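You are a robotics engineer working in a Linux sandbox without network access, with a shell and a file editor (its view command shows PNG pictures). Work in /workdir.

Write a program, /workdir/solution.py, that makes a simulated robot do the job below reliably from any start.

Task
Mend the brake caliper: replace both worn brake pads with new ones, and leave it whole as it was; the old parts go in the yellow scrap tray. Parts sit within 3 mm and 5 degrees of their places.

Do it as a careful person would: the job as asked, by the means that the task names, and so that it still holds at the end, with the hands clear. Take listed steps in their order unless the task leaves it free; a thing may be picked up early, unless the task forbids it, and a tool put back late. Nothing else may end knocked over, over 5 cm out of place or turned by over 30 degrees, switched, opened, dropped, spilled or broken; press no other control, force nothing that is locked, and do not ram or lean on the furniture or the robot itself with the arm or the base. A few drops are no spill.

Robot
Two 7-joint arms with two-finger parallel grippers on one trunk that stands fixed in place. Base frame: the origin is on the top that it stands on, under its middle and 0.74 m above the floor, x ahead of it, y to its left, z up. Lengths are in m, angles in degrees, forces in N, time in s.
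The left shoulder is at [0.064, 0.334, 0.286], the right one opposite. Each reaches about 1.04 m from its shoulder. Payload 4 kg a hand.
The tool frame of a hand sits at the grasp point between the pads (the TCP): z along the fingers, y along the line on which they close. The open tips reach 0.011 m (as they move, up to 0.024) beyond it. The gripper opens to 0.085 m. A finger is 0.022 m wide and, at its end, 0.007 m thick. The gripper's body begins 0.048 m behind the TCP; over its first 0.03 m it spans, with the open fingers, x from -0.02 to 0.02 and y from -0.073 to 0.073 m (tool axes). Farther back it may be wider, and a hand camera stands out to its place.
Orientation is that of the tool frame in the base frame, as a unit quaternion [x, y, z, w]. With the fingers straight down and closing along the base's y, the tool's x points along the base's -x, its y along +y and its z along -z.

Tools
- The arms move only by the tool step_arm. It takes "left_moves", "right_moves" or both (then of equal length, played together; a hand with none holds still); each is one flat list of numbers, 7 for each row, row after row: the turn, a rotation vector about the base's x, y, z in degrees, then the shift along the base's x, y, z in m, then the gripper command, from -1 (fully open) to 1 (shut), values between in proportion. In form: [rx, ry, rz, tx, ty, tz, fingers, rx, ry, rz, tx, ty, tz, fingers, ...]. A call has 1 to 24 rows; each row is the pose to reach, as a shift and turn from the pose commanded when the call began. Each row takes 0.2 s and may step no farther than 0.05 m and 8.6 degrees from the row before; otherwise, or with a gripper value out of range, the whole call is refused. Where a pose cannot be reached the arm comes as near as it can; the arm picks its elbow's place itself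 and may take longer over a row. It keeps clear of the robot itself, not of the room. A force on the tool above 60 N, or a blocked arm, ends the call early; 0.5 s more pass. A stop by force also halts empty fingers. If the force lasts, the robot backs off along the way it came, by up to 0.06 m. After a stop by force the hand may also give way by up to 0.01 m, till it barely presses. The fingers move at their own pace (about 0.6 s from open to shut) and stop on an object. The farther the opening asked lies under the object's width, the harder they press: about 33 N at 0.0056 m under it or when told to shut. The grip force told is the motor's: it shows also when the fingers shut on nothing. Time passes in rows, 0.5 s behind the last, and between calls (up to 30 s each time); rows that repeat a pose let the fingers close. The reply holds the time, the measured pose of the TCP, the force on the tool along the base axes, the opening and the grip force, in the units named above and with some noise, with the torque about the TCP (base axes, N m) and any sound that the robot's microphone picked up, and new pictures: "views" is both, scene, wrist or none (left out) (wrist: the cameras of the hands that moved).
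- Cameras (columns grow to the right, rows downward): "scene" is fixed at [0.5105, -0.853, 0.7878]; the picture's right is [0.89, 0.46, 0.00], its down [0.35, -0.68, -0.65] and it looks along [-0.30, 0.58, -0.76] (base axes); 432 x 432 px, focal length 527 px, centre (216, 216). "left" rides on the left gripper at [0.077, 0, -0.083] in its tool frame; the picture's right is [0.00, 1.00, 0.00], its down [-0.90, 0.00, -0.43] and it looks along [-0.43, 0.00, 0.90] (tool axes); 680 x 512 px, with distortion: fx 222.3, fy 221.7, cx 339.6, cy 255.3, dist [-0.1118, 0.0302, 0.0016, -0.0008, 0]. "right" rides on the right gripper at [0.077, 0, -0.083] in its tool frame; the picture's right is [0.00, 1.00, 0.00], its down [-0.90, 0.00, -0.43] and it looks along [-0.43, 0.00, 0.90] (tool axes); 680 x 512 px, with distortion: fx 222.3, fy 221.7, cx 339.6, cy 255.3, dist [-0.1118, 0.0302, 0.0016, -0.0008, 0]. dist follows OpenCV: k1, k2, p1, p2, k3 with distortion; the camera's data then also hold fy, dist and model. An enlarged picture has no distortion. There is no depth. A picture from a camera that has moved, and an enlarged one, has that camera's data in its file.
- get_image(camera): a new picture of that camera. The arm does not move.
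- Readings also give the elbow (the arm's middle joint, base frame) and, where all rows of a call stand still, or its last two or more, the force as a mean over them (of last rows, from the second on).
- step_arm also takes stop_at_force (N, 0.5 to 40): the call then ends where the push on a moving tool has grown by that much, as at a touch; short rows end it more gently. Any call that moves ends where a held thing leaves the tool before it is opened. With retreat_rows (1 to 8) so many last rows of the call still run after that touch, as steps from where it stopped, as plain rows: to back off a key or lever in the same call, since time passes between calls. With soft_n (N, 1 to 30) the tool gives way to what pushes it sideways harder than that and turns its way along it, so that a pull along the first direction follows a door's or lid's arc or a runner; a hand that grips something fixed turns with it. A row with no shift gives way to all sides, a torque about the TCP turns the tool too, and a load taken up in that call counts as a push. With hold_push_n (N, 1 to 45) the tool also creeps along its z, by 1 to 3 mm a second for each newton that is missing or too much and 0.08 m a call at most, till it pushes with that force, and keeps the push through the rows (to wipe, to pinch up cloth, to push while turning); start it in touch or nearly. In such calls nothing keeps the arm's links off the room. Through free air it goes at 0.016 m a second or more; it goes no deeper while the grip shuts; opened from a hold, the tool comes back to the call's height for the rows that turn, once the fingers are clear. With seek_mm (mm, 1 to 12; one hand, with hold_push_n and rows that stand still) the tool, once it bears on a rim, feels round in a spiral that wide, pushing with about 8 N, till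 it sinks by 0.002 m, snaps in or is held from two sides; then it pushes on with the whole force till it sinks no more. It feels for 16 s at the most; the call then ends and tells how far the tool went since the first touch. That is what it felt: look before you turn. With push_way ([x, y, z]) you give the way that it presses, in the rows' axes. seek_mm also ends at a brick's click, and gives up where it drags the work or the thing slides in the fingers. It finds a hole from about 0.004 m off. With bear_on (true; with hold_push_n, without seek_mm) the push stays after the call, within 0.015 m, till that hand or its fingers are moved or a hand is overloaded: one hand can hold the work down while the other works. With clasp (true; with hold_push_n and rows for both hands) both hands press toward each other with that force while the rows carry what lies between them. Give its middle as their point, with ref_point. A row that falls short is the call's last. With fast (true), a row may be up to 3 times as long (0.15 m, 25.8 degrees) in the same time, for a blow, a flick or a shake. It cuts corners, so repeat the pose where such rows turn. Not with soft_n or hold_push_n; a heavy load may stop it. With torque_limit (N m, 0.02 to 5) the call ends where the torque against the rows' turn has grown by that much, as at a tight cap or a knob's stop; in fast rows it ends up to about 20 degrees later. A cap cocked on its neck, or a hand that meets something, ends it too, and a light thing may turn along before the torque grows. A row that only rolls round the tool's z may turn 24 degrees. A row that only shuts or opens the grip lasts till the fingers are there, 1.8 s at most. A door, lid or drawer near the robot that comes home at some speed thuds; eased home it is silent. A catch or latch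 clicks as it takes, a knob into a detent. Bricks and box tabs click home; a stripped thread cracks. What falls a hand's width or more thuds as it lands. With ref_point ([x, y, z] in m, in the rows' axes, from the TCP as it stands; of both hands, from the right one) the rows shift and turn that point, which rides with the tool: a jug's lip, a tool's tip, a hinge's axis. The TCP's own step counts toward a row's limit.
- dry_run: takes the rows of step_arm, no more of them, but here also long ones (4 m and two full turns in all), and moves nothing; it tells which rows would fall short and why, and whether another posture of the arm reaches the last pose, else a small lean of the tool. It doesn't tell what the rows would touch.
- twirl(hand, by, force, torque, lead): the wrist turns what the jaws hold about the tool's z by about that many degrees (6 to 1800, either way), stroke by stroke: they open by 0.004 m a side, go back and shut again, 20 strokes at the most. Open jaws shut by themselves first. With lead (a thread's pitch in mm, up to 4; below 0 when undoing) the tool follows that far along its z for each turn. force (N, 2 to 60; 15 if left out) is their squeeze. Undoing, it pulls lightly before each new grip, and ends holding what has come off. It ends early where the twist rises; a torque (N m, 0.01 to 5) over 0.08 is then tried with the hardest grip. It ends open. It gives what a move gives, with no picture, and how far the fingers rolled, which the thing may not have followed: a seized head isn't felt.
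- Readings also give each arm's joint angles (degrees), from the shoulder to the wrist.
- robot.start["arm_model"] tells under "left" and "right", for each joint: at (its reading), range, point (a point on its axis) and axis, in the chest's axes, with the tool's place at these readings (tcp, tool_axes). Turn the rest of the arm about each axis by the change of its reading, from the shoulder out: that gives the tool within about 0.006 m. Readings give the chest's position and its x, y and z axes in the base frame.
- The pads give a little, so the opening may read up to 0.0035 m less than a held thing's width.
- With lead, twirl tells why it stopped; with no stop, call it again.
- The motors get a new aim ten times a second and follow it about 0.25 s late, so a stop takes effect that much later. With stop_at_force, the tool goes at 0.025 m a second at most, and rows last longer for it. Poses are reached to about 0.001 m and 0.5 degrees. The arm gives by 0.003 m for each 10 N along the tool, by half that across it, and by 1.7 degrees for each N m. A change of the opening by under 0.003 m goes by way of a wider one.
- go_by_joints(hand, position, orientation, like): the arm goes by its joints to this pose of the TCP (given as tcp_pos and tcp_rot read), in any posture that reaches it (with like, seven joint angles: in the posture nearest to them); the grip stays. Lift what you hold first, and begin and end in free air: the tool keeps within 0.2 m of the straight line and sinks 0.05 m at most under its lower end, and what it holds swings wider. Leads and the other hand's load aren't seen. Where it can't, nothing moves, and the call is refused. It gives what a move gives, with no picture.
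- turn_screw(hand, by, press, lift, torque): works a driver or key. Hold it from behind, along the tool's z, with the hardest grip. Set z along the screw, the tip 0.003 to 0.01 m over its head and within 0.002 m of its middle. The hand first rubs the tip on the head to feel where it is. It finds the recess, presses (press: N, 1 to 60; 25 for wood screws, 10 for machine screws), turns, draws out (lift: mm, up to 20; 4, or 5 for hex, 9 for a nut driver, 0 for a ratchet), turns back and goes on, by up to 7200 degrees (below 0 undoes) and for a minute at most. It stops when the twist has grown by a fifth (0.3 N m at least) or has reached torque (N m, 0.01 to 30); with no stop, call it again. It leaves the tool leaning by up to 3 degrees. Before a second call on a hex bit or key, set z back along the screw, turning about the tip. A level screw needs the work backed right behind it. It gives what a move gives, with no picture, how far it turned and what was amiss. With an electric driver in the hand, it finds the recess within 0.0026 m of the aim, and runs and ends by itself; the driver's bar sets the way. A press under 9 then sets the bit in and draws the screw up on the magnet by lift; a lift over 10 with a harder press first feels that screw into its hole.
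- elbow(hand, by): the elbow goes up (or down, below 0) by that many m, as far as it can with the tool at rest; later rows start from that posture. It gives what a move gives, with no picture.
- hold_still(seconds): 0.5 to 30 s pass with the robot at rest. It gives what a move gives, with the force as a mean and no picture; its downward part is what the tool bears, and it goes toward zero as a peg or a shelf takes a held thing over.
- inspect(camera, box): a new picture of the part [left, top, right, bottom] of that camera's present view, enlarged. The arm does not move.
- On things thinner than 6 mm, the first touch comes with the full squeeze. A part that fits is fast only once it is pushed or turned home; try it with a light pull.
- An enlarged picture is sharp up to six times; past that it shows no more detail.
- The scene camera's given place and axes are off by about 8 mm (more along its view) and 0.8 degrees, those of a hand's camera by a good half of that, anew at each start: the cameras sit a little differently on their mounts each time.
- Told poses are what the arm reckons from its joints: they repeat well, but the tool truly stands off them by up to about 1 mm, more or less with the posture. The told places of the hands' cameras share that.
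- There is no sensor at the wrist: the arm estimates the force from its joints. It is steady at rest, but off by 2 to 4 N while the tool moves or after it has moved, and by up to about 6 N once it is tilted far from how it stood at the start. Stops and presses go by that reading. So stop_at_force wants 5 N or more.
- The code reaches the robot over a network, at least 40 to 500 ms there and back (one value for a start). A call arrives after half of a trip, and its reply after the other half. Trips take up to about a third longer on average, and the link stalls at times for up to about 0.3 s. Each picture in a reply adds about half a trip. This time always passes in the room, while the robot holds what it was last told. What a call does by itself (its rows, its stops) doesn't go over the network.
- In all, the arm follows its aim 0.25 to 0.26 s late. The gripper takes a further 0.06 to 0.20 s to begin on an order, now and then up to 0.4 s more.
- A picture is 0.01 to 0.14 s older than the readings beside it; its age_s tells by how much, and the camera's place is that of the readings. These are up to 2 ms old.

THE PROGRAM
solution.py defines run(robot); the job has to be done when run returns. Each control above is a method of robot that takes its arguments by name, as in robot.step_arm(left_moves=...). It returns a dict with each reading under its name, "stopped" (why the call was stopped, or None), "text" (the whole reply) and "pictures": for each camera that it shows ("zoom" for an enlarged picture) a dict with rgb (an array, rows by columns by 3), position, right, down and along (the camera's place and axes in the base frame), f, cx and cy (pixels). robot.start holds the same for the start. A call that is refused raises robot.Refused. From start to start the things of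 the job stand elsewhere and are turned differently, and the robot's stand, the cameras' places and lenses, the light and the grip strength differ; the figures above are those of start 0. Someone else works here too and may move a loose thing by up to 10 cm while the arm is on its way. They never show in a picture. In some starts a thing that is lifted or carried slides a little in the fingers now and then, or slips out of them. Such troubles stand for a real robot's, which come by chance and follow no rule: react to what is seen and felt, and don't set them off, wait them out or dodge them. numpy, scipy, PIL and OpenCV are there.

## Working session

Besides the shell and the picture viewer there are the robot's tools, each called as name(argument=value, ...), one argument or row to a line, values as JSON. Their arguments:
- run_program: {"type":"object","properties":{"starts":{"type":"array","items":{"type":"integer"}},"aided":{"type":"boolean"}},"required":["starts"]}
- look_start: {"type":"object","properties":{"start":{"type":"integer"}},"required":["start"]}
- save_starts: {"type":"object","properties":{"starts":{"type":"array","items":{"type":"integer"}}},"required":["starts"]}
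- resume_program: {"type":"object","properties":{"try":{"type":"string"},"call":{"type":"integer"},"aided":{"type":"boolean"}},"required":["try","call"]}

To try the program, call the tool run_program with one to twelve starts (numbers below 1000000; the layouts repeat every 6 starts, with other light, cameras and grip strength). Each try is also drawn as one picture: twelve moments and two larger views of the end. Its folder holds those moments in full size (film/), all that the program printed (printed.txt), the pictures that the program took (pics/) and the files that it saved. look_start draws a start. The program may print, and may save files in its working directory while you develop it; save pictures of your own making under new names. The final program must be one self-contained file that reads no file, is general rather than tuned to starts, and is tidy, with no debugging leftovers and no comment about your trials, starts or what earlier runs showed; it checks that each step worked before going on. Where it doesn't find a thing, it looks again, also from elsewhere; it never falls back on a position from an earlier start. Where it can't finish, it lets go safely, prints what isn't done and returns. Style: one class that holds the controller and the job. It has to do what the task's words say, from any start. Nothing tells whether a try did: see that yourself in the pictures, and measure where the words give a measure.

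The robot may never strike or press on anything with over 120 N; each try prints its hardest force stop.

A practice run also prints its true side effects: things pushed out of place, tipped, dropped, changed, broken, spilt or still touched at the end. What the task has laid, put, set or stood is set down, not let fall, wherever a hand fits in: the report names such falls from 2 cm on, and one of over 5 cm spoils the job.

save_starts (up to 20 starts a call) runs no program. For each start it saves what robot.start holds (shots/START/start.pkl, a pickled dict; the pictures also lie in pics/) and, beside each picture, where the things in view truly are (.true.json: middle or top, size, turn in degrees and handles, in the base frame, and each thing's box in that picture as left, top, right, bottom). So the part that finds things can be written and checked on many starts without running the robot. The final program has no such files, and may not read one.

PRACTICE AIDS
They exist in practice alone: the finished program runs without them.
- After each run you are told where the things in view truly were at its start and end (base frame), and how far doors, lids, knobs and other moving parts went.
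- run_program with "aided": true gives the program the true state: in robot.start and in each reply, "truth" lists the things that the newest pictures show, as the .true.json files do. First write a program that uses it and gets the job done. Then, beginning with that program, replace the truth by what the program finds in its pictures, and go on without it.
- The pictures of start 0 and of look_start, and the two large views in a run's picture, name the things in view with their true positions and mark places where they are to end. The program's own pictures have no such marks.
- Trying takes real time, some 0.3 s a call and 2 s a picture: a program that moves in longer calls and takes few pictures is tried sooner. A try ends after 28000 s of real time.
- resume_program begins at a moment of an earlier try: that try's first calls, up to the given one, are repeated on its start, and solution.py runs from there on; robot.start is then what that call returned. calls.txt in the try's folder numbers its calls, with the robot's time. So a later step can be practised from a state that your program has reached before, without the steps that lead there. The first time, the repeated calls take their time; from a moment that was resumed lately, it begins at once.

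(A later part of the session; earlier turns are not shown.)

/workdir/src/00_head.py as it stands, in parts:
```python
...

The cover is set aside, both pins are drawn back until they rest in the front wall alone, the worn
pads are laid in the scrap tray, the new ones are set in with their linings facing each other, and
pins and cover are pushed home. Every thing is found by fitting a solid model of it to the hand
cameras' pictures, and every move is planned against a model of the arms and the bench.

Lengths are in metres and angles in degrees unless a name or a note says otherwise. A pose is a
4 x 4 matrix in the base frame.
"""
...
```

```bash
cd /workdir && cat src/40_job.py
```

```text
# -------------------------------------------------------------------------------------- the job

LOOKOUTS = {side: shift(0.36, y, 0.47) @ turn("x", 180) for side, y in zip(HANDS, (0.25, -0.25))}
STAND_OFF = shift(z=-0.035)
LIFT = 0.07
LONGEST_ROW = 0.05, 8.6
ATTEMPTS = 30
EASY_LEG = 12
GOOD_FIT, SURE_FIT = 0.5, 0.65
NUDGES = np.array(sorted(product((0, -0.6, 0.6), repeat=2), key=np.linalg.norm)) * MM
CELL, CELLS = 0.01, 280
HAND_OUTLINE = np.array([(0.085, 0, -0.09, 1), (-0.06, 0, -0.09, 1), (0, 0.06, -0.07, 1), (0, -0.06, -0.07, 1),
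                         (0.05, 0, -0.15, 1), (0, 0, -0.2, 1), (0, 0, -0.26, 1), (0, 0, -0.33, 1)])


def cell_of(points):
    """Indices into the maps of the bench."""
    return tuple(np.clip(np.rint(points[..., axis] / CELL).astype(int) + CELLS // 2, 0, CELLS - 1) for axis in (0, 1))


def cheapest_first(costs):
    """The indices of a table's finite costs, in rising order."""
    return zip(*np.unravel_index(np.argsort(costs, axis=None)[:np.isfinite(costs).sum()], costs.shape))


def is_near(pose, other, length, angle=360):
    return all(np.less(distance(pose, other), (length, angle)))


def pose_of(item):
    """A thing's or a hand's pose. Each has its place on a base: another thing, a hand, or None for the bench."""
    return LEVEL if item is None else pose_of(item.base) @ item.place


def centre_of(thing):
    return apply(pose_of(thing), middle_of(thing.kind.solids))


def rebase(thing, base, pose, seat=None, grip=None):
    thing.base, thing.place, thing.seat, thing.grip = base, invert(pose_of(base)) @ pose, seat, grip


def standing_out(pin):
    return max(pin.seat[1, 3] - pin.place[1, 3], 0.0)


class CaliperJob:
    """The controller and the job.

    An attempt that goes wrong raises InterruptedError and is made anew. A step that cannot be done
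    at all raises RuntimeError.
    """

    def __init__(self, robot):
        self.robot = robot
        self.hands = [Record(side=side, base=None, opening=FULL_GAP, mount=CAMERA_MOUNT, gains=np.ones(3),
                             lens=robot.start["pictures"][side]) for side in HANDS]
        self.cover_is_fast = True
        self.leeway = 0.03  # how far the caliper may yet be slid out of its place
        self.note(robot.start)
        self.active = self.hands[0]
        self.bench = np.zeros((CELLS, CELLS), bool)
        self.unseen_below = np.full((CELLS, CELLS), 0.3)
        self.setbacks, self.bystanders, self.things = [], [], []
        self.caliper, self.board, self.tray = self.add(CALIPER), self.add(BOARD), self.add(TRAY)
        self.cover = self.add(COVER, self.caliper, COVER_SEAT)
        self.pins = [self.add(PIN, self.caliper, seat) for seat in PIN_SEATS]
        self.worn_pads = [self.add(WORN_PAD, self.caliper, seat) for seat in PAD_SEATS]
        self.new_pads = [self.add(NEW_PAD, self.board, seat) for seat in HOLDER_SEATS[:2]]

    def add(self, its_kind, base=None, seat=None):
        self.things.append(Record(kind=its_kind, base=base, place=seat, seat=seat, grip=None,
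                                  in_doubt=not base, has_fallen=False))
        return self.things[-1]

    # ------------------------------------------------------------------------------------ steps

    def steps(self):
        """What has to be done, and the method that does it."""
        return [("find the caliper, the new pads and the scrap tray", self.survey),
                ("take the cover off", self.remove_cover),
                ("draw the pins", self.draw_pins),
                ("lay the worn pads in the scrap tray", self.scrap_pads),
                ("set the new pads in", self.fit_pads),
                ("push the pins home", self.push_pins),
                ("put the cover back on", self.fit_cover),
                ("check the scrap tray", self.check_scrap)]

    def run(self):
        """Do the steps in their order. However that ends, get the hands clear."""
        steps = self.steps()
        try:
            while steps:
                steps[0][1]()
                steps.pop(0)
        except Exception as problem:
            print(f"Stopped: {problem}. Not done: {'; '.join(label for label, _ in steps)}.")
        try:
            self.stand_clear()
        except Exception as problem:
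            print(f"The hands are not clear: {problem}.")

    def persist(self, things, is_done, attempt):
        """Make attempts until each of the things has been seen to be done with."""
        self.setbacks, trouble = [], "the attempts lead nowhere"
        for _ in range(ATTEMPTS):
            try:
                for thing in self.things:
                    if thing.in_doubt:
                        self.locate(thing)
                waiting = [thing for thing in things if thing.grip or thing.has_fallen or not is_done(thing)]
                if not waiting:
                    return
                attempt(min(waiting, key=lambda thing: (not thing.grip, thing.seat is not None)))
            except InterruptedError as setback:
                trouble = setback
        raise RuntimeError(trouble)

    def survey(self):
        """From the lookouts, get to know the cameras, the fixtures and the room that is left around them."""
        for hand in sorted(self.hands, key=lambda each: abs(each.place[1, 3])):
            self.park(hand)
        for hand in self.hands:
            self.calibrate(hand)
        for thing in (self.caliper, self.board, self.tray):
            self.locate(thing)
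        self.park(self.active)
        self.map_bench()

    def remove_cover(self):
        self.persist([self.cover], lambda cover: pose_of(cover)[2, 2] > 0.99 and pose_of(cover)[2, 3] < 0.004,
                     lambda cover: self.bring(cover, self.stopovers(cover)))

    def draw_pins(self):
        self.persist(self.pins, lambda pin: standing_out(pin) > PIN_TRAVEL - 0.0015,
                     lambda pin: self.slide_pin(pin, PIN_TRAVEL))

    def scrap_pads(self):
        self.persist(self.worn_pads, self.is_in_tray,
                     lambda pad: self.bring(pad, [self.tray_site()] + self.stopovers(pad)))

    def fit_pads(self):
        pads, seats = min(product(permutations(self.new_pads), permutations(PAD_SEATS)), key=self.fitting_cost)
        self.persist(pads, self.is_fitted,
                     lambda pad: self.bring(pad, self.seat_sites(pad, seats[0]) + self.stopovers(pad)))

    def push_pins(self):
        self.persist(self.pins, lambda pin: standing_out(pin) < 0.001,
                     lambda pin: self.slide_pin(pin, 0.0))

    def fit_cover(self):
        self.persist([self.cover], lambda cover: self.is_fitted(cover) and self.cover_is_fast,
                     lambda cover: self.bring(cover, self.seat_sites(cover) + self.stopovers(cover)))

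    def check_scrap(self):
        for thing in (self.tray, *self.worn_pads):
            thing.in_doubt = True
        self.scrap_pads()

    def stand_clear(self):
        """Set down what is carried, let go of anything else, and bring the arms to their lookouts."""
        carried = [thing for thing in self.things if thing.grip]
        if carried:
            self.persist(carried, lambda _: True, lambda thing: self.bring(thing, self.stopovers(thing)))
        elif not self.active.opening:
            self.let_go(self.active, min(self.active.gap + 0.009, FULL_GAP))
        self.park(self.active)

    def is_fitted(self, thing):
        return thing.base is self.caliper and is_near(thing.place, thing.seat, 0.0025, 4)

    def is_in_tray(self, thing):
        corners = apply(invert(pose_of(self.tray)) @ pose_of(thing), corners_of(thing.kind.solids))
        return (np.abs(corners[:, :2]) < (0.087, 0.102)).all() and corners[:, 2].min() < 0.02

    # --------------------------------------------------------------------------------- handling

    @contextmanager
    def trying(self, pose):
        """Should what follows go wrong, this pose of the tool is less welcome from then on."""
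        self.setbacks.append(pose)
        yield
        self.setbacks.pop()

    def slide_pin(self, pin, drawn):
        """Slide a pin along its bore toward where its head stands off the wall by the length given."""
        stroke = self.plan_stroke(pin, pin.place, drawn)
        has_way_back = not drawn or self.plan_stroke(pin, drawn_out(pin.seat, drawn + 0.002), 0.0)
        if not (stroke and has_way_back) and self.make_room():
            return
        if not stroke:
            pin.in_doubt = True
            raise InterruptedError("no hand has room to slide a pin")
        hand, grip, stop = stroke
        x, z = NUDGES[len(self.setbacks) % len(NUDGES)]
        with self.trying(pose_of(pin) @ grip.pose):
            self.grasp(hand, pin, grip)
            held = invert(pose_of(pin)) @ hand.place
            on_axis = pose_of(self.caliper) @ pin.seat @ shift(x, 0, z)
            self.push(hand, on_axis @ shift(y=-standing_out(pin)) @ held, 15, 0.002)
            resisted = not self.push(hand, on_axis @ shift(y=-stop if stop else 0.007) @ held, 8, 0.0015)
            pin.place, pin.in_doubt = invert(pose_of(self.caliper)) @ hand.place @ invert(held), True
            if not stop and resisted and standing_out(pin) < 0.005:  # nothing but the wall can stop it there
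                pin.place = pin.seat
            self.let_go(hand, grip.opening)
            self.track(hand, pin)
            if abs(standing_out(pin) - stop) > 0.003:
                raise InterruptedError("a pin does not slide as far as it should")

    def make_room(self):
        """Slide the caliper back a little, away from what is in the way of its pins. Tells whether it could be."""
        caliper, start = self.caliper, self.caliper.place
        places = [start @ shift(x * self.leeway, y * self.leeway) for y, x in product((1, 0.5), (0, 0.5, -0.5))]
        options = [Record(place=place, rest=place, cost=rank) for rank, place in enumerate(places)]
        leg = next(self.legs(caliper, start, Record(base=None, options=options, depth=0), CALIPER_GRIPS), None)
        if self.leeway < 0.01 or not leg:
            return False
        with self.trying(start @ leg.grip.pose):
            self.grasp(leg.hand, caliper, leg.grip)
            tool = leg.hand.place
            self.push(leg.hand, leg.option.rest @ invert(start) @ tool, 25, 0.002)
            offset = difference(tool, leg.hand.place)[0][:2]
            self.leeway -= np.linalg.norm(offset)
            caliper.place, caliper.in_doubt = shift(*offset) @ caliper.place, True
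            self.let_go(leg.hand, leg.grip.opening)
        return True

    def bring(self, thing, sites):
        """Take a thing to the first of the sites, or to a later one where the grip has to change on the way."""
        if not thing.grip:
            thing.has_fallen = False
            leg = self.route(thing, pose_of(thing), sites)
            if not leg:
                self.doubt_around(thing)
                leg = thing.seat is None and self.plan_drag(thing, sites)
                self.setbacks.append(pose_of(thing) @ leg.grip.pose if leg else self.active.place)
                if leg:
                    self.drag(thing, leg)
                raise InterruptedError(f"no hand can get at the {thing.kind.name}")
            with self.trying(pose_of(thing) @ leg.grip.pose):
                self.grasp(leg.hand, thing, leg.grip)
                self.lift(leg.hand, thing, leg.grip)
        leg = self.route(thing, None, sites) or self.plan_release(thing, sites)
        with self.trying(self.tool_for(thing, leg.site, leg.option.place)):
            self.put_down(leg.hand, thing, leg.site, leg.option)

    def drag(self, thing, leg):
        """Slide a part along under the shut fingertips."""
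        hand, start = leg.hand, pose_of(thing)
        tool, hand.opening = start @ leg.grip.pose, 0.0
        self.activate(hand)
        if self.travel(hand, raised(tool, LIFT / 3)):
            self.push(hand, raised(tool, -0.008), 6, 0.002)
            if is_near(hand.place, tool, 0.009, 3):
                goal = leg.option.rest @ invert(start) @ hand.place
                self.move(hand, [goal], 0.003, hold_push_n=7, push_way=[0, 0, -1])
                rebase(thing, None, leg.option.rest)
            self.move(hand, [raised(hand.place, LIFT / 3)], 0.005)

    def grasp(self, hand, thing, grip):
        """Close the fingers on a thing, measuring it twice on the way there."""
        self.activate(hand)
        hand.opening = grip.opening
        if not self.travel(hand, pose_of(thing) @ grip.pose @ STAND_OFF):
            raise InterruptedError(f"the arm does not get to the {thing.kind.name}")
        self.set_fingers(hand, grip.opening)
        self.track(hand, thing)
        self.push(hand, pose_of(thing) @ grip.pose @ shift(z=-0.02), 10, 0.005, rest=2)
        self.track(hand, thing)
        goal = pose_of(thing) @ grip.pose
        self.push(hand, goal, 10, 0.004)
        if is_near(hand.place, goal, 0.003, 2):
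            room = gauge(self.obstacles(hand, thing))(hand_balls(grip.width, grip.width), [goal])
            if thing.seat is None and thing is not self.cover and room < 0.002:
                self.push(hand, raised(goal, -0.002), 6, 0.001)  # right down to what a thin pad lies on
            self.set_fingers(hand, 0.0)
            if hand.gap > EMPTY_GAP and abs(hand.gap - grip.width) < 0.004:
                return
        self.let_go(hand, grip.opening)
        thing.in_doubt = True
        raise InterruptedError(f"the fingers do not get hold of the {thing.kind.name}")

    def lift(self, hand, thing, grip):
        """Lift a thing. If it sticks, or is seen to have slid in the fingers, it is put back."""
        start, base, pose, seat = hand.place, thing.base, pose_of(thing), thing.seat
        origin = Record(base=base, depth=next((site.depth for site in self.seat_sites(thing) if site.base is base), 0))
        as_it_was = seating(thing.place if seat is None else seat, 0)
        rebase(thing, hand, pose, grip=grip)
        if not self.push(hand, raised(start, LIFT), 25, 0.005):
            self.push(hand, start, 10, 0.003)
            rebase(thing, base, pose, seat)
            self.let_go(hand, grip.opening)
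            raise InterruptedError(f"the {thing.kind.name} is stuck")
        self.refine(self.close_up(hand, thing), thing)
        tips = shift(z=finger_reach(grip.width))
        if not is_near(invert(thing.place) @ tips, grip.pose @ tips, 0.004):
            self.put_down(hand, thing, origin, as_it_was)
            raise InterruptedError(f"the {thing.kind.name} keeps sliding in the fingers")

    def put_down(self, hand, thing, site, option):
        """Carry a thing to its place on a site, measure both once more, and leave it there."""
        self.activate(hand)
        goal = self.tool_for(thing, site, option.place)
        if not self.travel(hand, raised(goal, LIFT)):
            raise InterruptedError(f"the arm does not get the {thing.kind.name} to its place")
        view = self.close_up(hand, thing, site.base)
< truncated lines 307-653 >
...lace, spread, reach, others, pivot) for place in places)[0]

        if thing.grip:
            tips = shift(z=finger_reach(thing.grip.width) - 0.005)
            pivot, spread = invert(thing.place) @ tips, (0.003, 0.0005, 0.003, 1.5, 8, 1.5)
            best = fit([thing.place], spread, 0.006)
            if best.quality < SURE_FIT:
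                slid = [tips @ shift(z=slide) @ turn("y", angle) @ invert(pivot)
                        for slide, angle in product((0, 0.008), range(-60, 61, 15))]
                best = best_first([best, fit(slid, spread, 0.01)])[0]
        elif not thing.kind.grips:
            pivot = shift(z=corners_of(solids)[:, 2].max())
            level = shift(*thing.place[:2, 3]) @ turn("z", np.degrees(np.arctan2(*thing.place[1::-1, 0])))
            best = fit([level], (0.005, 0.005, 0.002, 0.15, 0.15, 2), 0.008)
        elif thing.seat is not None:
            best = fit([thing.seat], (0.0007, 0.0007, 0.002, 1.5, 1, 1), 0.003)
        else:
            best = settled(view, solids, fit_loose(view, thing.kind, pose_of(thing), (0.005, 4), 0.008, others), others)
            seen = cover_pose(view, best.pose) if thing is self.cover else None
            if seen is not None and not is_near(seen, best.pose, 0.01, 90):
                return False
        if best.quality > GOOD_FIT:
            thing.place = invert(base) @ best.pose
        return best.quality > GOOD_FIT

    def refine_pin(self, view, pin):
        """Correct how a pin stands in its bore. Tells whether the view shows how far it is drawn.

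        Only a view from the side does, and less exactly than the hand has measured it in sliding the pin.
        """
        base, length, others = pose_of(self.caliper), standing_out(pin), self.obstacles(self.active, pin)
        eye = apply(invert(pose_of(pin)), view.pose[:3, 3])
        from_side = abs(eye[1]) < 0.45 * np.linalg.norm(eye)
        best = best_first(fit_pose(view, PIN.solids, base @ drawn_out(pin.seat, out),
                                   (0.0003, 0.002, 0.0001, 0.2, 0, 3), 0.004, others, shift(y=0.008 + out))
                          for out in [length, *np.arange(0, 0.05 * from_side, 0.006)])[0]
        place = invert(base) @ best.pose
        surplus = pin.seat[1, 3] - place[1, 3] - length
        if from_side and abs(surplus) > 0.002:
            if best.quality > SURE_FIT:
                pin.place = place
            return best.quality > SURE_FIT
        if best.quality > GOOD_FIT:
            pin.place = place @ shift(y=surplus)
        return from_side and best.quality > GOOD_FIT

    def confirm(self, view, thing):
        """Go on only if a view shows a thing. A pin may be hidden by the caliper, which then tells where it is."""
        thing.in_doubt = not self.refine(view, thing)
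        if thing.in_doubt and thing.kind is not PIN:
            raise InterruptedError(f"the {thing.kind.name} is not seen where it should be")

    def track(self, hand, thing):
        """Measure a part from close by, and with it what it is seated in."""
        if thing.seat is None:
            view = self.close_up(hand, thing)
        else:
            view = self.close_up(hand, *self.riders_of(thing.base))
            self.confirm(view, thing.base)
        self.confirm(view, thing)

    def doubt_around(self, thing):
        """Have a thing looked for anew, and the loose things around it as well."""
        for other in self.things:
            if other is thing or other.base is None and is_near(other.place, pose_of(thing), 0.2):
                other.in_doubt = True

    def locate(self, thing):
        """Find a thing, from one viewpoint after another."""
        def shows(hand):
            if thing.seat is not None:
                self.refine(self.close_up(hand, thing.base), thing.base)
            return thing.place is not None and self.refine(self.close_up(hand, thing), thing)

        found = any(shows(hand) or self.spot(hand, thing) and shows(hand) for hand in self.viewpoints(thing))
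        thing.in_doubt = False
        if not found:
            raise RuntimeError(f"the {thing.kind.name} is nowhere to be seen")

    def viewpoints(self, thing):
        """Hands in one viewpoint after another: round where a thing was, high over the bench, round the fixtures."""
        def around(target, count):
            if target.place is not None:
                yield from islice(self.circle(centre_of(target), 0.2 + radius_of(target.kind.solids)), count)

        yield from around(thing, 5)
        for (ahead, inward, roll), hand in product(((0, 0, 0), (0.12, 0.1, 0), (0.04, 0.18, 60)), self.hands):
            side = np.sign(SHOULDERS[hand.side][1])
            self.activate(hand)
            if self.travel(hand, shift(ahead, -side * inward) @ LOOKOUTS[hand.side] @ turn("z", side * roll)):
                yield hand
        for fixture in (self.caliper, self.board, self.tray):
            yield from around(fixture, 5)

    def circle(self, point, length):
        """Hands whose cameras look at a point over a length, each time from a new direction."""
        aims = shift(*point) @ DOWNWARD @ shift(*(-CAMERA_MOUNT[:3, 3] - length * UP))
        costs = np.array([self.effort(hand, aims) + 2 * (hand is not self.active)
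                          + np.abs(posture_for(hand.side, aims) - hand.posture).max(axis=1) / 100
                          for hand in self.hands])
        costs[:, self.share_unseen(aims) > 0] = np.inf
        gauges, used = [gauge(self.obstacles(hand, self.load_of(hand))) for hand in self.hands], []
        for h, a in cheapest_first(costs):
            if (all(aims[a, :3, 2] @ direction < 0.9 for direction in used)
                    and gauges[h](hand_balls(FULL_GAP, 0), [aims[a]]) > 0.015):
                self.activate(self.hands[h])
                used.append(aims[a, :3, 2])
                if self.travel(self.hands[h], aims[a]):
                    self.note(self.robot.hold_still(seconds=0.5))
                    yield self.hands[h]

    def spot(self, hand, thing):
        """Search a hand camera's present view for a thing. Tells whether it is found."""
        if thing.kind is PIN:
            return False
        riders = self.riders_of(thing)
        solids = thing.kind.solids + [solid(part.colour, apply(rider.place, part.corners) / MM)
                                      for rider in riders for part in rider.kind.solids]
        others, rests = self.obstacles(hand, thing, *riders), list(chain(*thing.kind.rests))
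        wide, leads = self.wide_view(hand), []
        for pixel, level in blobs(wide, thing.kind.colour, others):
            level *= bool(thing.kind.grips)
            point = on_level(wide, pixel, level + (0.01 if thing.kind.grips else middle_of(solids)[2]))[0]
            quality = match_templates(wide, solids, all_round(rests, 15), point, level, others)[0].quality
            away = 0 if thing.place is None else np.linalg.norm((point - centre_of(thing))[:2])
            leads.append(Record(point=point, level=level, quality=quality - 2 * away))
        for lead in best_first(leads)[:3]:
            view = self.zoom(hand, lead.point[None], radius_of(solids) + 0.03)
            if (self.recognise_part if thing.kind.grips else self.recognise_fixture)(view, thing, lead, solids, others):
                return True
        return False

    @staticmethod
    def recognise_fixture(view, thing, lead, solids, others):
        """Try a thing that stands on the bench at a lead. Tells whether it is there."""
        matches = match_templates(view, solids, all_round([LEVEL], 15), lead.point, 0, others)[:3]
        starts = [match.pose @ turn("z", yaw) for match, yaw in product(matches, (0, 180))]
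        fits = [fit_pose(view, solids, start, (0.02, 0.02, 0.003, 0.5, 0.5, 10), 0.02, others, LEVEL)
                for start in starts]
        best = max(fits, key=lambda fit: fit.quality * colour_match(view, solids, fit.pose, others, 0.003) ** 1.5)
        if best.quality > GOOD_FIT:
            thing.place = best.pose
        return best.quality > GOOD_FIT

    def recognise_part(self, view, thing, lead, solids, others):
        """Try a part at a lead, in a seat or in any attitude at all. Tells whether it is there."""
        pivot = shift(*middle_of(solids))
        seats = [(site.base, option.rest) for site in self.seat_sites(thing) for option in site.options
                 if not option.cost and is_near(pose_of(site.base) @ option.rest @ pivot, shift(*lead.point), 0.06)]
        seated = [pose_of(base) @ seat for base, seat in seats]
        attitudes = all_round([*LEANING, *chain(*thing.kind.rests)], 15)
        matches = match_templates(view, solids, attitudes, lead.point, lead.level, others)
        starts = [match.pose for match in matches[:12]]
        starts += [pose @ pivot @ shift(y=-0.005) @ turn("y", spin) @ invert(pivot)
                   for pose, spin in product(seated, range(0, 360, 45)) if thing is not self.cover]
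        rough = best_first(fit_loose(view, thing.kind, start, (0.015, 20), 0.012, others) for start in starts)
        lying = [match for match in matches if np.abs(match.pose[2, :3]).max() > 0.99]
        starts = seated + [guess.pose for guess in rough[:4] + lying[:3]]
        fits = [fit_loose(view, thing.kind, start, (0.005, 5), 0.005, others) for start in starts]
        best = best_first([fit for fit in fits if fit.quality > SURE_FIT] or fits[:len(seated)] or fits)[0]
        pose = best.pose
        if thing is self.cover:  # its ends are alike, and are taken to point about as they did
            pose = settled(view, solids, best, others).pose
            pose = cover_pose(view, pose @ turn("z", 180 * (pose[:3, 0] @ pose_of(thing)[:3, 0] < 0)))
        if pose is None or best.quality < GOOD_FIT:
            return False
        for base, seat in seats:
            if is_near(pose, pose_of(base) @ seat, 0.005, 5):
                rebase(thing, base, pose, seat)
                return self.refine(view, base)
        twins = [other for other in self.things if other.kind is thing.kind and other is not thing]
        if best.quality < SURE_FIT or any(is_near(pose, pose_of(twin), 0.008, 15) for twin in twins):
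            return False
        rebase(thing, None, pose)
        rebase(thing, self.tray if self.is_in_tray(thing) else None, pose)
        return True

    # ----------------------------------------------------------------------------------- moving

    def note(self, reply):
        """Take over the readings of a reply."""
        for hand in self.hands:
            if f"{hand.side}_tcp_pos" in reply:
                hand.place = shift(*reply[f"{hand.side}_tcp_pos"])
                hand.place[:3, :3] = Rotation.from_quat(reply[f"{hand.side}_tcp_rot"]).as_matrix()
                hand.gap = reply[f"{hand.side}_finger_gap"]
                hand.joints = joints = np.array(reply[f"{hand.side}_joint angles"])
                hand.posture = JOINT_SIGNS[hand.side] * [joints[0] - joints[2], joints[1], *joints[3:]]
        heard = str(reply.get("heard"))
        if "snap" in heard or "pop" in heard:
            self.cover_is_fast = heard.rfind("snap") > heard.rfind("pop")
        return reply

    def move(self, hand, poses, stride=0.04, rest=0, **options):
        """Lead the tool through poses and let it rest for some rows. Tells whether nothing stopped it."""
        steps, load = in_steps([hand.place, *poses], stride) + [poses[-1]] * rest, self.load_of(hand)
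        for first in range(0, len(steps), 22):
            if not is_near(hand.place, steps[first], *LONGEST_ROW):
                return False
            rows = []
            for pose in steps[first:first + 22]:
                offset, rotation = difference(hand.place, pose)
                rows += [*rotation.tolist(), *offset.tolist(), 1 - 2 * hand.opening / FULL_GAP]
            reply = self.note(self.robot.step_arm(**{f"{hand.side}_moves": rows}, **options))
            if load and hand.gap < EMPTY_GAP:
                self.lose(hand, load)
            if reply["stopped"]:
                return False
        return True

    def lose(self, hand, load):
        """Give up a load that the fingers have lost. Its fall may have shifted other things."""
        level = level_under(centre_of(load), self.obstacles(hand, load))
        rebase(load, None, resting(load.kind.solids, pose_of(load), *centre_of(load)[:2], level))
        load.has_fallen = True
        self.doubt_around(load)
        self.set_fingers(hand, 0.03)
        raise InterruptedError(f"the {load.kind.name} keeps slipping out of the fingers")

    def push(self, hand, goal, force, stride, rest=0):
        """Move slowly toward a pose until it is reached or something resists with the force."""
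        return self.move(hand, [goal], stride, rest, stop_at_force=force)

    def set_fingers(self, hand, opening):
        hand.opening = opening
        self.move(hand, [hand.place])

    def go(self, hand, goal):
        """Go to a pose on a clear way, feeling for things on the last of the way down. Tells whether it got there."""
        if is_near(hand.place, goal, 0.012, 6):
            self.push(hand, goal, 15, 0.005)
        elif way := self.plan_way(hand, goal):
            rise, drop = way[0][2, 3] - hand.place[2, 3], way[-1][2, 3] - goal[2, 3]
            stretches = [way[:1]] * int(rise > 0.02) + [way[1:]] + [[raised(goal, 0.04)]] * int(drop > 0.06)
            if all(self.move(hand, stretch) for stretch in stretches) and drop > 0.02:
                if not self.push(hand, goal, 15, 0.005):
                    self.move(hand, way[-1:])
        return is_near(hand.place, goal, 0.004, 2)

    def travel(self, hand, goal):
        """Go to a pose, by way of the lookout if the direct way fails or winds the arm up."""
        if self.go(hand, goal) and abs(hand.joints[0]) < 145:
            return True
        self.park(hand)
        return self.go(hand, goal)

    def activate(self, hand):
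        """Clear the bench for a hand: only one is away from its lookout at a time."""
        if hand is not self.active:
            self.park(self.active)
            self.active = hand

    def park(self, hand):
        """Bring an arm to its lookout, and unwind its joints there."""
        lookout = LOOKOUTS[hand.side]
        if not self.go(hand, lookout):
            self.push(hand, raised(hand.place, 0.1), 15, 0.005)
            if not self.go(hand, lookout):
                raise RuntimeError(f"the {hand.side} arm does not get to its lookout")
        joints = np.insert(posture_for(hand.side, lookout) * JOINT_SIGNS[hand.side], 2, 0)
        if np.abs(hand.joints - joints).max() > 45:
            self.note(self.robot.go_by_joints(hand=hand.side, position=lookout[:3, 3].tolist(), like=joints.tolist(),
                                              orientation=Rotation.from_matrix(lookout[:3, :3]).as_quat().tolist()))


def run(robot):
    CaliperJob(robot).run()
```

```bash
cd /workdir && python3 - <<'E'
p='src/00_head.py'
s=open(p).read()
old=s[s.index('The cover is set aside'):s.index('Lengths are in metres')]
new='''The cover is set aside, both pins are drawn back until they rest in the front wall alone, the worn
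pads are laid in the scrap tray, the new ones are set in with their linings facing each other, and
pins and cover are pushed home. Where the pins have no room, the caliper is first slid back a little.
Every thing is found by fitting a solid model of it to the hand cameras' pictures, and every move is
planned against a model of the arms and the bench.

'''
open(p,'w').write(s.replace(old,new))
E
python3 build.py final && tail -5 solution.py && wc -l solution.py && grep -n "open(\|truth\|hook\|pickle\|import os\|import sys" solution.py; python3 -m pyflakes solution.py 2>/dev/null; cp solution.py tmp/solution_041.py; sed -n 305,480p src/40_job.py
```

```text
                                              orientation=Rotation.from_matrix(lookout[:3, :3]).as_quat().tolist()))


def run(robot):
    CaliperJob(robot).run()
1794 solution.py
            raise InterruptedError(f"the arm does not get the {thing.kind.name} to its place")
        view = self.close_up(hand, thing, site.base)
        self.refine(view, thing)
        if site.base:
            self.confirm(view, site.base)
        if not (self.insert if site.depth else self.lay)(hand, thing, site, option):
            self.push(hand, raised(goal, LIFT), 25, 0.005)
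            raise InterruptedError(f"the {thing.kind.name} does not go into its place")
        grip, thing.in_doubt = thing.grip, True
        rebase(thing, site.base, pose_of(site.base) @ option.rest, seat=option.rest if site.depth else None)
        self.let_go(hand, grip.opening)
        if site.depth:
            self.track(hand, thing)

    @staticmethod
    def tool_for(thing, site, place):
        """The pose of the hand that holds a thing at a place on a site."""
        return pose_of(site.base) @ place @ invert(thing.place)

    def lay(self, hand, thing, site, option):
        """Lower a thing until it touches down. Tells whether that is about where it should."""
        goal = self.tool_for(thing, site, option.place)
        if self.push(hand, raised(goal, 0.008), 10, 0.005):
            self.push(hand, raised(goal, -0.004), 6, 0.002)
        return is_near(hand.place, goal, 0.015, 5)

    def insert(self, hand, thing, site, option):
        """Line a thing up over its seat and push it in. Tells whether it got there."""
        for nudge in NUDGES:
            over = raised(option.rest, site.depth) @ shift(*nudge)
            for _ in range(4):
                if not self.push(hand, self.tool_for(thing, site, over), 15, 0.005, rest=3):
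                    return False
                view = self.close_up(hand, thing)
                self.refine(view, thing)
                self.confirm(view, site.base)
                if is_near(hand.place, self.tool_for(thing, site, over), 0.001, 1):
                    break
            if self.push(hand, self.tool_for(thing, site, raised(over, -min(0.016, site.depth - 0.003))), 7, 0.001):
                goal = self.tool_for(thing, site, option.place)
                self.push(hand, raised(goal, -0.007 * is_near(option.place, option.rest, MM, 1)), 8, 0.002)
                if hand.place[2, 3] < goal[2, 3] + 0.003 and (thing is not self.cover or self.snap_on(hand)):
                    return True
        return False

    def snap_on(self, hand):
        """Bear down on the cover, each time harder, until it is heard to snap on. Tells whether it has."""
        for force in (15, 25):
            self.move(hand, [hand.place], rest=8, hold_push_n=force, push_way=[0, 0, -1])
            if self.cover_is_fast:
                break
        self.move(hand, [hand.place], rest=8, hold_push_n=5, push_way=[0, 0, -1])
        return self.cover_is_fast

    def let_go(self, hand, opening):
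        self.set_fingers(hand, opening)
        self.move(hand, [hand.place @ STAND_OFF], 0.012, rest=2)

    # ------------------------------------------------------------------------------------ sites

    def seat_sites(self, thing, wanted=None):
        """The free seats that a part fits, with how deep it goes into them.

        While a wanted seat is free, a pad that comes from its holder is offered no other in the caliper.
        """
        def site(base, seats, shorts, depth):
            taken = [other.place for other in self.riders_of(base) if other is not thing]
            free = [seat for seat in seats if not any(is_near(seat, place, 0.01) for place in taken)]
            free = [seat for seat in free if seat is wanted and thing.base is self.board] or free
            return Record(base=base, options=[seating(*each) for each in product(free, shorts)], depth=depth)

        if thing is self.cover:
            return [site(self.caliper, [COVER_SEAT], [0], 0.008)]
        return [site(self.caliper, PAD_SEATS, [0, 0.006, 0.012], 0.054),
                site(self.board, HOLDER_SEATS, [0, 0.008], 0.028)]

    def tray_site(self):
        options = [option for y in (-0.04, 0.04) for option in layings(WORN_PAD, FLAT, (0, y), 0.004)]
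        return Record(base=self.tray, options=options, depth=0)

    def surroundings(self, thing):
        """A site with places all round a part. The more bare bench one has about it, the less it costs."""
        room = ndimage.uniform_filter(self.bench.astype(float), 15)
        balls, options = thing.kind.balls, []
        sunken = max(0, *(balls[:, 3] - apply(pose_of(thing), balls[:, :3])[:, 2] - 0.003))
        for way, length in product(all_round([LEVEL], 30), (0.03, 0.06)):
            offset = length * way[:3, 0] + sunken * UP
            place, cell = shift(*offset) @ pose_of(thing), cell_of(centre_of(thing) + offset)
            if not self.unseen_below[cell]:
                options.append(Record(place=place, rest=place, cost=-20 * room[cell]))
        return Record(base=None, options=options, depth=0)

    def stopovers(self, thing, groups=None):
        """Sites on the bare bench near a part, one for each way that it can lie there, the handiest first."""
        room = ndimage.distance_transform_edt(self.bench) * CELL
        spots = (2 * np.argwhere(room[::2, ::2] > 0.04) - CELLS // 2) * CELL
        costs = 8 * np.linalg.norm(spots - centre_of(thing)[:2], axis=1) - 50 * np.minimum(room[cell_of(spots)], 0.08)
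        chosen = []
        for index in np.argsort(costs):
            if len(chosen) < 5 and all(np.linalg.norm(spots[index] - spots[other]) > 0.06 for other in chosen):
                chosen.append(index)
        return [Record(base=None, depth=0,
                       options=[option for i in chosen for option in layings(thing.kind, rests, spots[i], 0, costs[i])])
                for rests in groups or thing.kind.rests]

    # --------------------------------------------------------------------------------- planning

    def route(self, thing, start, sites, limits=(EASY_LEG, np.inf)):
        """The first leg of a way to the first site, of easy legs if there is one.

        Later sites are stopovers that lead on to earlier ones.
        """
        for limit, (rank, site) in product(limits, enumerate(sites)):
            for leg in islice(self.legs(thing, start, site, thing.kind.grips, limit), 8):
                if rank == 0 or self.route(thing, pose_of(site.base) @ leg.option.rest, sites[:rank], [limit - 1]):
                    return leg
        return None

    def legs(self, thing, start, site, holds=(), limit=np.inf):
        """Ways to take a thing to a site, the best first: from a pose, or as it is held if that is None."""
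        if start is None:
            hands, choices = [thing.base], [Record(**{**vars(thing.grip), "pose": invert(thing.place)})]
        else:
            hands, choices = self.hands, holds
        poses, extras = np.array([choice.pose for choice in choices]), [choice.cost for choice in choices]
        goals = [pose_of(site.base) @ option.place for option in site.options]
        costs = np.full((len(hands), len(goals), len(choices)), np.inf)
        for hand, table in zip(hands, costs):
            taking = np.zeros(1) if start is None else self.effort(hand, start @ poses) + extras
            usable = np.isfinite(taking)
            for row, goal, option in zip(table, goals, site.options) if usable.any() else ():
                row[usable] = taking[usable] + self.effort(hand, goal @ poses[usable]) + option.cost
        at_goal = [gauge(self.obstacles(hand, thing, *self.riders_of(thing))) for hand in hands]

        @lru_cache(None)
        def at_start(h):
            return gauge(self.obstacles(hands[h], thing) + [(part, start) for part in thing.kind.solids])

        @lru_cache(None)
        def can_take(h, c):
            grip = choices[c]
            return start is None or (self.has_room(at_start(h), hands[h], grip, start, 0)
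                                     and at_goal[h](hand_balls(grip.width, grip.width), [start @ grip.pose]) > 0)

        @lru_cache(None)
        def is_free(g):
            rest = pose_of(site.base) @ site.options[g].rest
            return site.depth or at_goal[0](thing.kind.balls, [raised(goals[g], 0.004), raised(rest, 0.004)]).min() > 0

        taken, slack = set(), 0.003 if start is None else 0.0005
        for h, g, c in cheapest_first(np.where(costs < limit, costs, np.inf)):
            if (g not in taken and is_free(g) and can_take(h, c)
                    and self.has_room(at_goal[h], hands[h], choices[c], goals[g], slack)):
                taken.add(g)
                yield Record(hand=hands[h], grip=choices[c], site=site, option=site.options[g], cost=costs[h, g, c])

    @staticmethod
    def has_room(clearance, hand, grip, pose, slack):
        """Whether a hand can come to a grip on a thing at a pose, and lift it from there."""
        tool = pose @ grip.pose
        balls = hand_balls(grip.opening, grip.width)
        if clearance(balls, [tool]) < -slack:
            return False
        way = [tool @ between(LEVEL, STAND_OFF, share) for share in (0, 0.4, 1)]
        way += [raised(tool, LIFT / 3), raised(tool, LIFT)]
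        postures = posture_for(hand.side, np.array(way), posture_for(hand.side, tool))
        return joint_reserve(postures).min() > 0 and clearance(balls, way[1:]).min() > -slack

    def fitting_cost(self, order):
        """What it takes to set pads into seats one after the other, for an order of both."""
        total, before = 0, [(pad, pad.base, pose_of(pad), pad.seat) for pad in self.new_pads]
        for pad, seat in zip(*order):
            leg = next(self.legs(pad, pose_of(pad), self.seat_sites(pad, seat)[0], NEW_PAD.grips, EASY_LEG), None)
            total += leg.cost if leg else 2 * EASY_LEG
            rebase(pad, self.caliper, pose_of(self.caliper) @ seat, seat)
        for state in before:
```

```bash
cd /workdir && sed -n 480,660p src/40_job.py
```

```text
        for state in before:
            rebase(*state)
        return total

    def plan_release(self, thing, sites):
        """Any way at all to set a held part down, at worst in whatever attitude it has in a hand that points down."""
        as_held = [tool @ thing.place for tool in DOWNWARD[::12] if tool[2, 2] < -0.8]
        for site in sites + self.stopovers(thing, [as_held]):
            for leg in self.legs(thing, None, site):
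                return leg
        raise RuntimeError(f"there is nowhere to put the {thing.kind.name} down")

    def plan_drag(self, thing, sites):
        """A way to slide a part to where a route leads on from it, or at least to where it has more room."""
        start = pose_of(thing)
        legs = list(islice(self.legs(thing, start, self.surroundings(thing), touches(thing.kind.solids, start)), 8))
        return next(chain((leg for leg in legs if self.route(thing, leg.option.rest, sites, [np.inf])), legs), None)

    def plan_stroke(self, pin, start, drawn):
        """The hand and grip that best slide a pin from a place toward its goal, and how far out it then stands."""
        base, now = pose_of(self.caliper), max(pin.seat[1, 3] - start[1, 3], 0.0)
        stops = np.linspace(drawn, now, 6)[:-1]
        ways = base @ [[start] + [pin.seat @ shift(y=-out) for out in np.linspace(now, stop, 3)] for stop in stops]
        tools = ways[:, :, None] @ np.array([grip.pose for grip in PIN.grips])
        costs = np.array([self.effort(hand, tools).max(axis=1) for hand in self.hands])
        costs += np.add.outer([0, 3, 3.5, 4.5, 6], [grip.cost for grip in PIN.grips])
        gauges = [gauge(self.obstacles(hand, pin)) for hand in self.hands]
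        for h, s, g in cheapest_first(costs):
            if all(self.has_room(gauges[h], self.hands[h], PIN.grips[g], pose, -0.001) for pose in ways[s]):
                return self.hands[h], PIN.grips[g], stops[s]
        return None

    def effort(self, hand, poses):
        """What speaks against each of some poses of a hand; infinite where it cannot or should not take it."""
        reserve = joint_reserve(posture_for(hand.side, poses))
        tilt = np.degrees(np.arccos(np.clip(-poses[..., 2, 2], -1, 1)))
        reach = np.linalg.norm(poses[..., :2, 3] - SHOULDERS[hand.side][:2], axis=-1)
        setbacks = sum((np.abs(poses - pose) < (0.2, 0.2, 0.2, 0.012)).all(axis=(-2, -1)) for pose in self.setbacks)
        cost = (tilt / 40) ** 2 + 4 / (np.abs(reserve) + 2) + 5 * reach + 6 * self.share_unseen(poses) + setbacks
        tool_across, wrist_across = (
            (poses[..., 1, 3] - back * poses[..., 1, 2]) * np.sign(SHOULDERS[hand.side][1]) < -limit
            for back, limit in ((0, 0.14), (HAND_LENGTH, 0.18)))  # in the other arm's room
        return np.where((reserve > 0) & (tilt < 80) & (setbacks < 3) & ~wrist_across, cost + 6 * tool_across, np.inf)

    def share_unseen(self, poses):
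        """How much of a hand, at each of some poses, is in room that has not been seen to be empty."""
        points = np.einsum("...ij,nj->...ni", poses, HAND_OUTLINE)
        tops = self.unseen_below[cell_of(points)]
        return ((tops > 0) & (points[..., 2] < tops + 0.04)).mean(axis=-1)

    def plan_way(self, hand, goal):
        """Poses that lead to a goal or straight over it: up as far as needed, then across by the joints.

        To pass the other arm, the shoulder may turn ahead of the other joints or after them.
        """
        load = self.load_of(hand)
        gap = round(max(hand.gap, hand.opening), 3)
        balls = hand_balls(gap, gap)
        if load:
            carried = np.column_stack([apply(load.place, load.kind.balls[:, :3]), load.kind.balls[:, 3]])
            balls = np.concatenate([balls, carried])
        clearance = gauge(self.obstacles(hand, load))
        final, best, least = posture_for(hand.side, goal), None, np.inf
        tightest = min(clearance(balls, [hand.place])[0] - MM, 0)
        heights = (0, 0.04, 0.1, 0.2)
        for rise, drop, lead in sorted(product(heights, heights, (0, 0.3, -0.3)), key=lambda each: np.abs(each).sum()):
            ends = np.array([posture_for(hand.side, raised(hand.place, rise), hand.posture),
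                             posture_for(hand.side, raised(goal, drop), final)])
            cost = rise + drop + abs(lead)
            if cost < least and (joint_reserve(ends)[[rise > 0, drop > 0]] > 0).all():
                shares = np.linspace([0] * 6, 1, int(np.ptp(ends, axis=0).sum() / 8) + 3)
                shares += lead * np.sin(np.pi * shares) * (1, -1, -1, -1, -1, -1)
                swing = [pose_in(hand.side, posture) for posture in ends[0] + shares * (ends[1] - ends[0])]
                gaps = clearance(balls, swing[1:-1])
                upright = [raised(pose, height / 2) for pose, height in ((hand.place, rise), (goal, drop)) if height]
                cost += (20 * np.maximum(0.025 - gaps, 0).mean() + 10 * max(0.012 - gaps.min(), 0) + (gaps.min() < 0)
                         + self.share_unseen(np.array(swing)).mean())
                if cost < least and (np.append(gaps, clearance(balls, upright)) > tightest).all():
                    best, least = swing, cost
        return best

    def obstacles(self, hand, *left_out):
        """All (solid, pose) pairs around a hand, with the other arm at its lookout."""
        side = HANDS[hand.side == "left"]
        tool, shoulder = LOOKOUTS[side][:3, 3], SHOULDERS[side]
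        elbow, wrist = shoulder + UPPER_ARM * UP, tool + HAND_LENGTH * UP
        robot = TRUNK + [limb(shoulder, elbow, 0.06), limb(elbow, wrist, 0.06), limb(wrist, tool - 0.02 * UP, 0.085)]
        return [(part, LEVEL) for part in robot] + self.bystanders + [
            (part, pose_of(thing)) for thing in self.things for part in thing.kind.solids
            if all(thing is not other for other in left_out) and (thing.base or thing).place is not None]

    def riders_of(self, base):
        return [thing for thing in self.things if thing.base is base]

    def load_of(self, hand):
        return next(iter(self.riders_of(hand)), None)

    # ----------------------------------------------------------------------------------- seeing

    def view(self, hand, picture):
        screens = [(part, hand.place) for part in finger_model(hand.gap)]
        return make_view(picture, hand.gains, hand.place @ hand.mount, screens)

    def wide_view(self, hand):
        return self.view(hand, self.note(self.robot.get_image(camera=hand.side))["pictures"][hand.side])

    def zoom(self, hand, points, margin):
        """An enlarged view of points and a margin round them."""
        wide = make_view(hand.lens, hand.gains, hand.place @ hand.mount)
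        pixels = project(wide, points[:, None] + margin * np.concatenate([np.eye(3), -np.eye(3)]))
        size = np.array(wide.rgb.shape[1::-1])
        low, high = np.clip([pixels.min(axis=0), pixels.max(axis=0)], 0, size)
        half = size / 2 * np.clip(((high - low) / size).max(), 1 / 6, 0.7)
        middle = np.clip((low + high) / 2, half, size - half)
        box = [int(edge) for edge in (*(middle - half), *(middle + half))]
        return self.view(hand, self.robot.inspect(camera=hand.side, box=box)["pictures"]["zoom"])

    def close_up(self, hand, *things):
        corners = [apply(pose_of(thing), corners_of(thing.kind.solids)) for thing in things if thing]
        return self.zoom(hand, np.concatenate(corners), 0.03)

    def calibrate(self, hand):
        """Find a camera's colour balance from the bench and its true mount from the fingers that it sees."""
        picture = self.robot.get_image(camera=hand.side)["pictures"][hand.side]
        hand.gains, sights = colour_gains([hand.lens["rgb"], picture["rgb"]]), []
        for opening in (0.03, FULL_GAP):
            self.set_fingers(hand, opening)
            view = self.zoom(hand, apply(hand.place, [(0, opening / 2, 0), (0, -opening / 2, 0)]), 0.03)
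            view.screens = []
            sights.append((view, finger_model(hand.gap)))
        best = best_first(fit_mount(sights, CAMERA_MOUNT @ shift(*offset))
                          for offset in MM * np.array(list(product((-3, 3), (-3, 3), (-15, -5, 5, 15)))))[0]
        if best.quality < GOOD_FIT:
            raise RuntimeError(f"the {hand.side} camera does not show the fingers as expected")
        hand.mount = best.pose

    def map_bench(self):
        """Note where the bench is bare, where the leaflet stands, and how far down the rest is seen to be empty."""
        steps = (np.arange(CELLS) - CELLS // 2) * CELL
        cells = np.stack([*np.meshgrid(steps, steps, indexing="ij"), np.zeros((CELLS, CELLS))], axis=-1)

        def under(solids, pose, margin=0.025):
            return (np.abs(apply(invert(pose), cells)) < corners_of(solids).max(axis=0) + margin).all(axis=-1)

        views = [self.wide_view(hand) for hand in self.hands]
        for view in views:
            pixels = project(view, cells).reshape(CELLS, CELLS, 2)
            bare = likeness(sample(cv2.blur(view.rgb, (3, 3)), pixels), "green") > 0.5
            bare = ndimage.binary_opening(ndimage.binary_closing(bare & in_picture(view, pixels)))
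            self.bench |= bare
            for height in np.arange(0, 0.3, CELL):
                points = cells[bare] + (view.pose[:3, 3] - cells[bare]) * height / view.pose[2, 3]
                np.minimum.at(self.unseen_below, cell_of(points), height)
        for thing in (self.caliper, self.board, self.tray):
            self.unseen_below[under(thing.kind.solids, thing.place)] = 0
        self.bench[under(CALIPER.solids, self.caliper.place @ shift(y=self.leeway), 0.005)] = False  # kept free
        feet = cells[ndimage.binary_dilation(self.bench) & (self.unseen_below > 0)]
        card, hull = leaflet_model()
        leaflet = find_card(views, card, feet, self.obstacles(self.active))
        if leaflet.quality > SURE_FIT:
            self.bystanders.append((hull, leaflet.pose))
            self.unseen_below[under([hull], leaflet.pose)] = 0
        self.unseen_below[(self.unseen_below >= 0.3) & (np.abs(cells[..., 1]) > 0.38)] = np.inf  # perhaps a wall
        self.unseen_below = ndimage.maximum_filter(ndimage.minimum_filter(self.unseen_below, 2), 7)

    def refine(self, view, thing):
        """Correct a thing's place from a view. Tells whether the view shows it there."""
        if thing.kind is PIN:
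            return self.refine_pin(view, thing)
        solids, others = thing.kind.solids, self.obstacles(self.active, thing)
        base, pivot = pose_of(thing.base), shift(*middle_of(solids))

        def fit(places, spread, reach):
            return best_first(fit_pose(view, solids, base @ place, spread, reach, others, pivot) for place in places)[0]

        if thing.grip:
            tips = shift(z=finger_reach(thing.grip.width) - 0.005)
            pivot, spread = invert(thing.place) @ tips, (0.003, 0.0005, 0.003, 1.5, 8, 1.5)
            best = fit([thing.place], spread, 0.006)
            if best.quality < SURE_FIT:
                slid = [tips @ shift(z=slide) @ turn("y", angle) @ invert(pivot)
```

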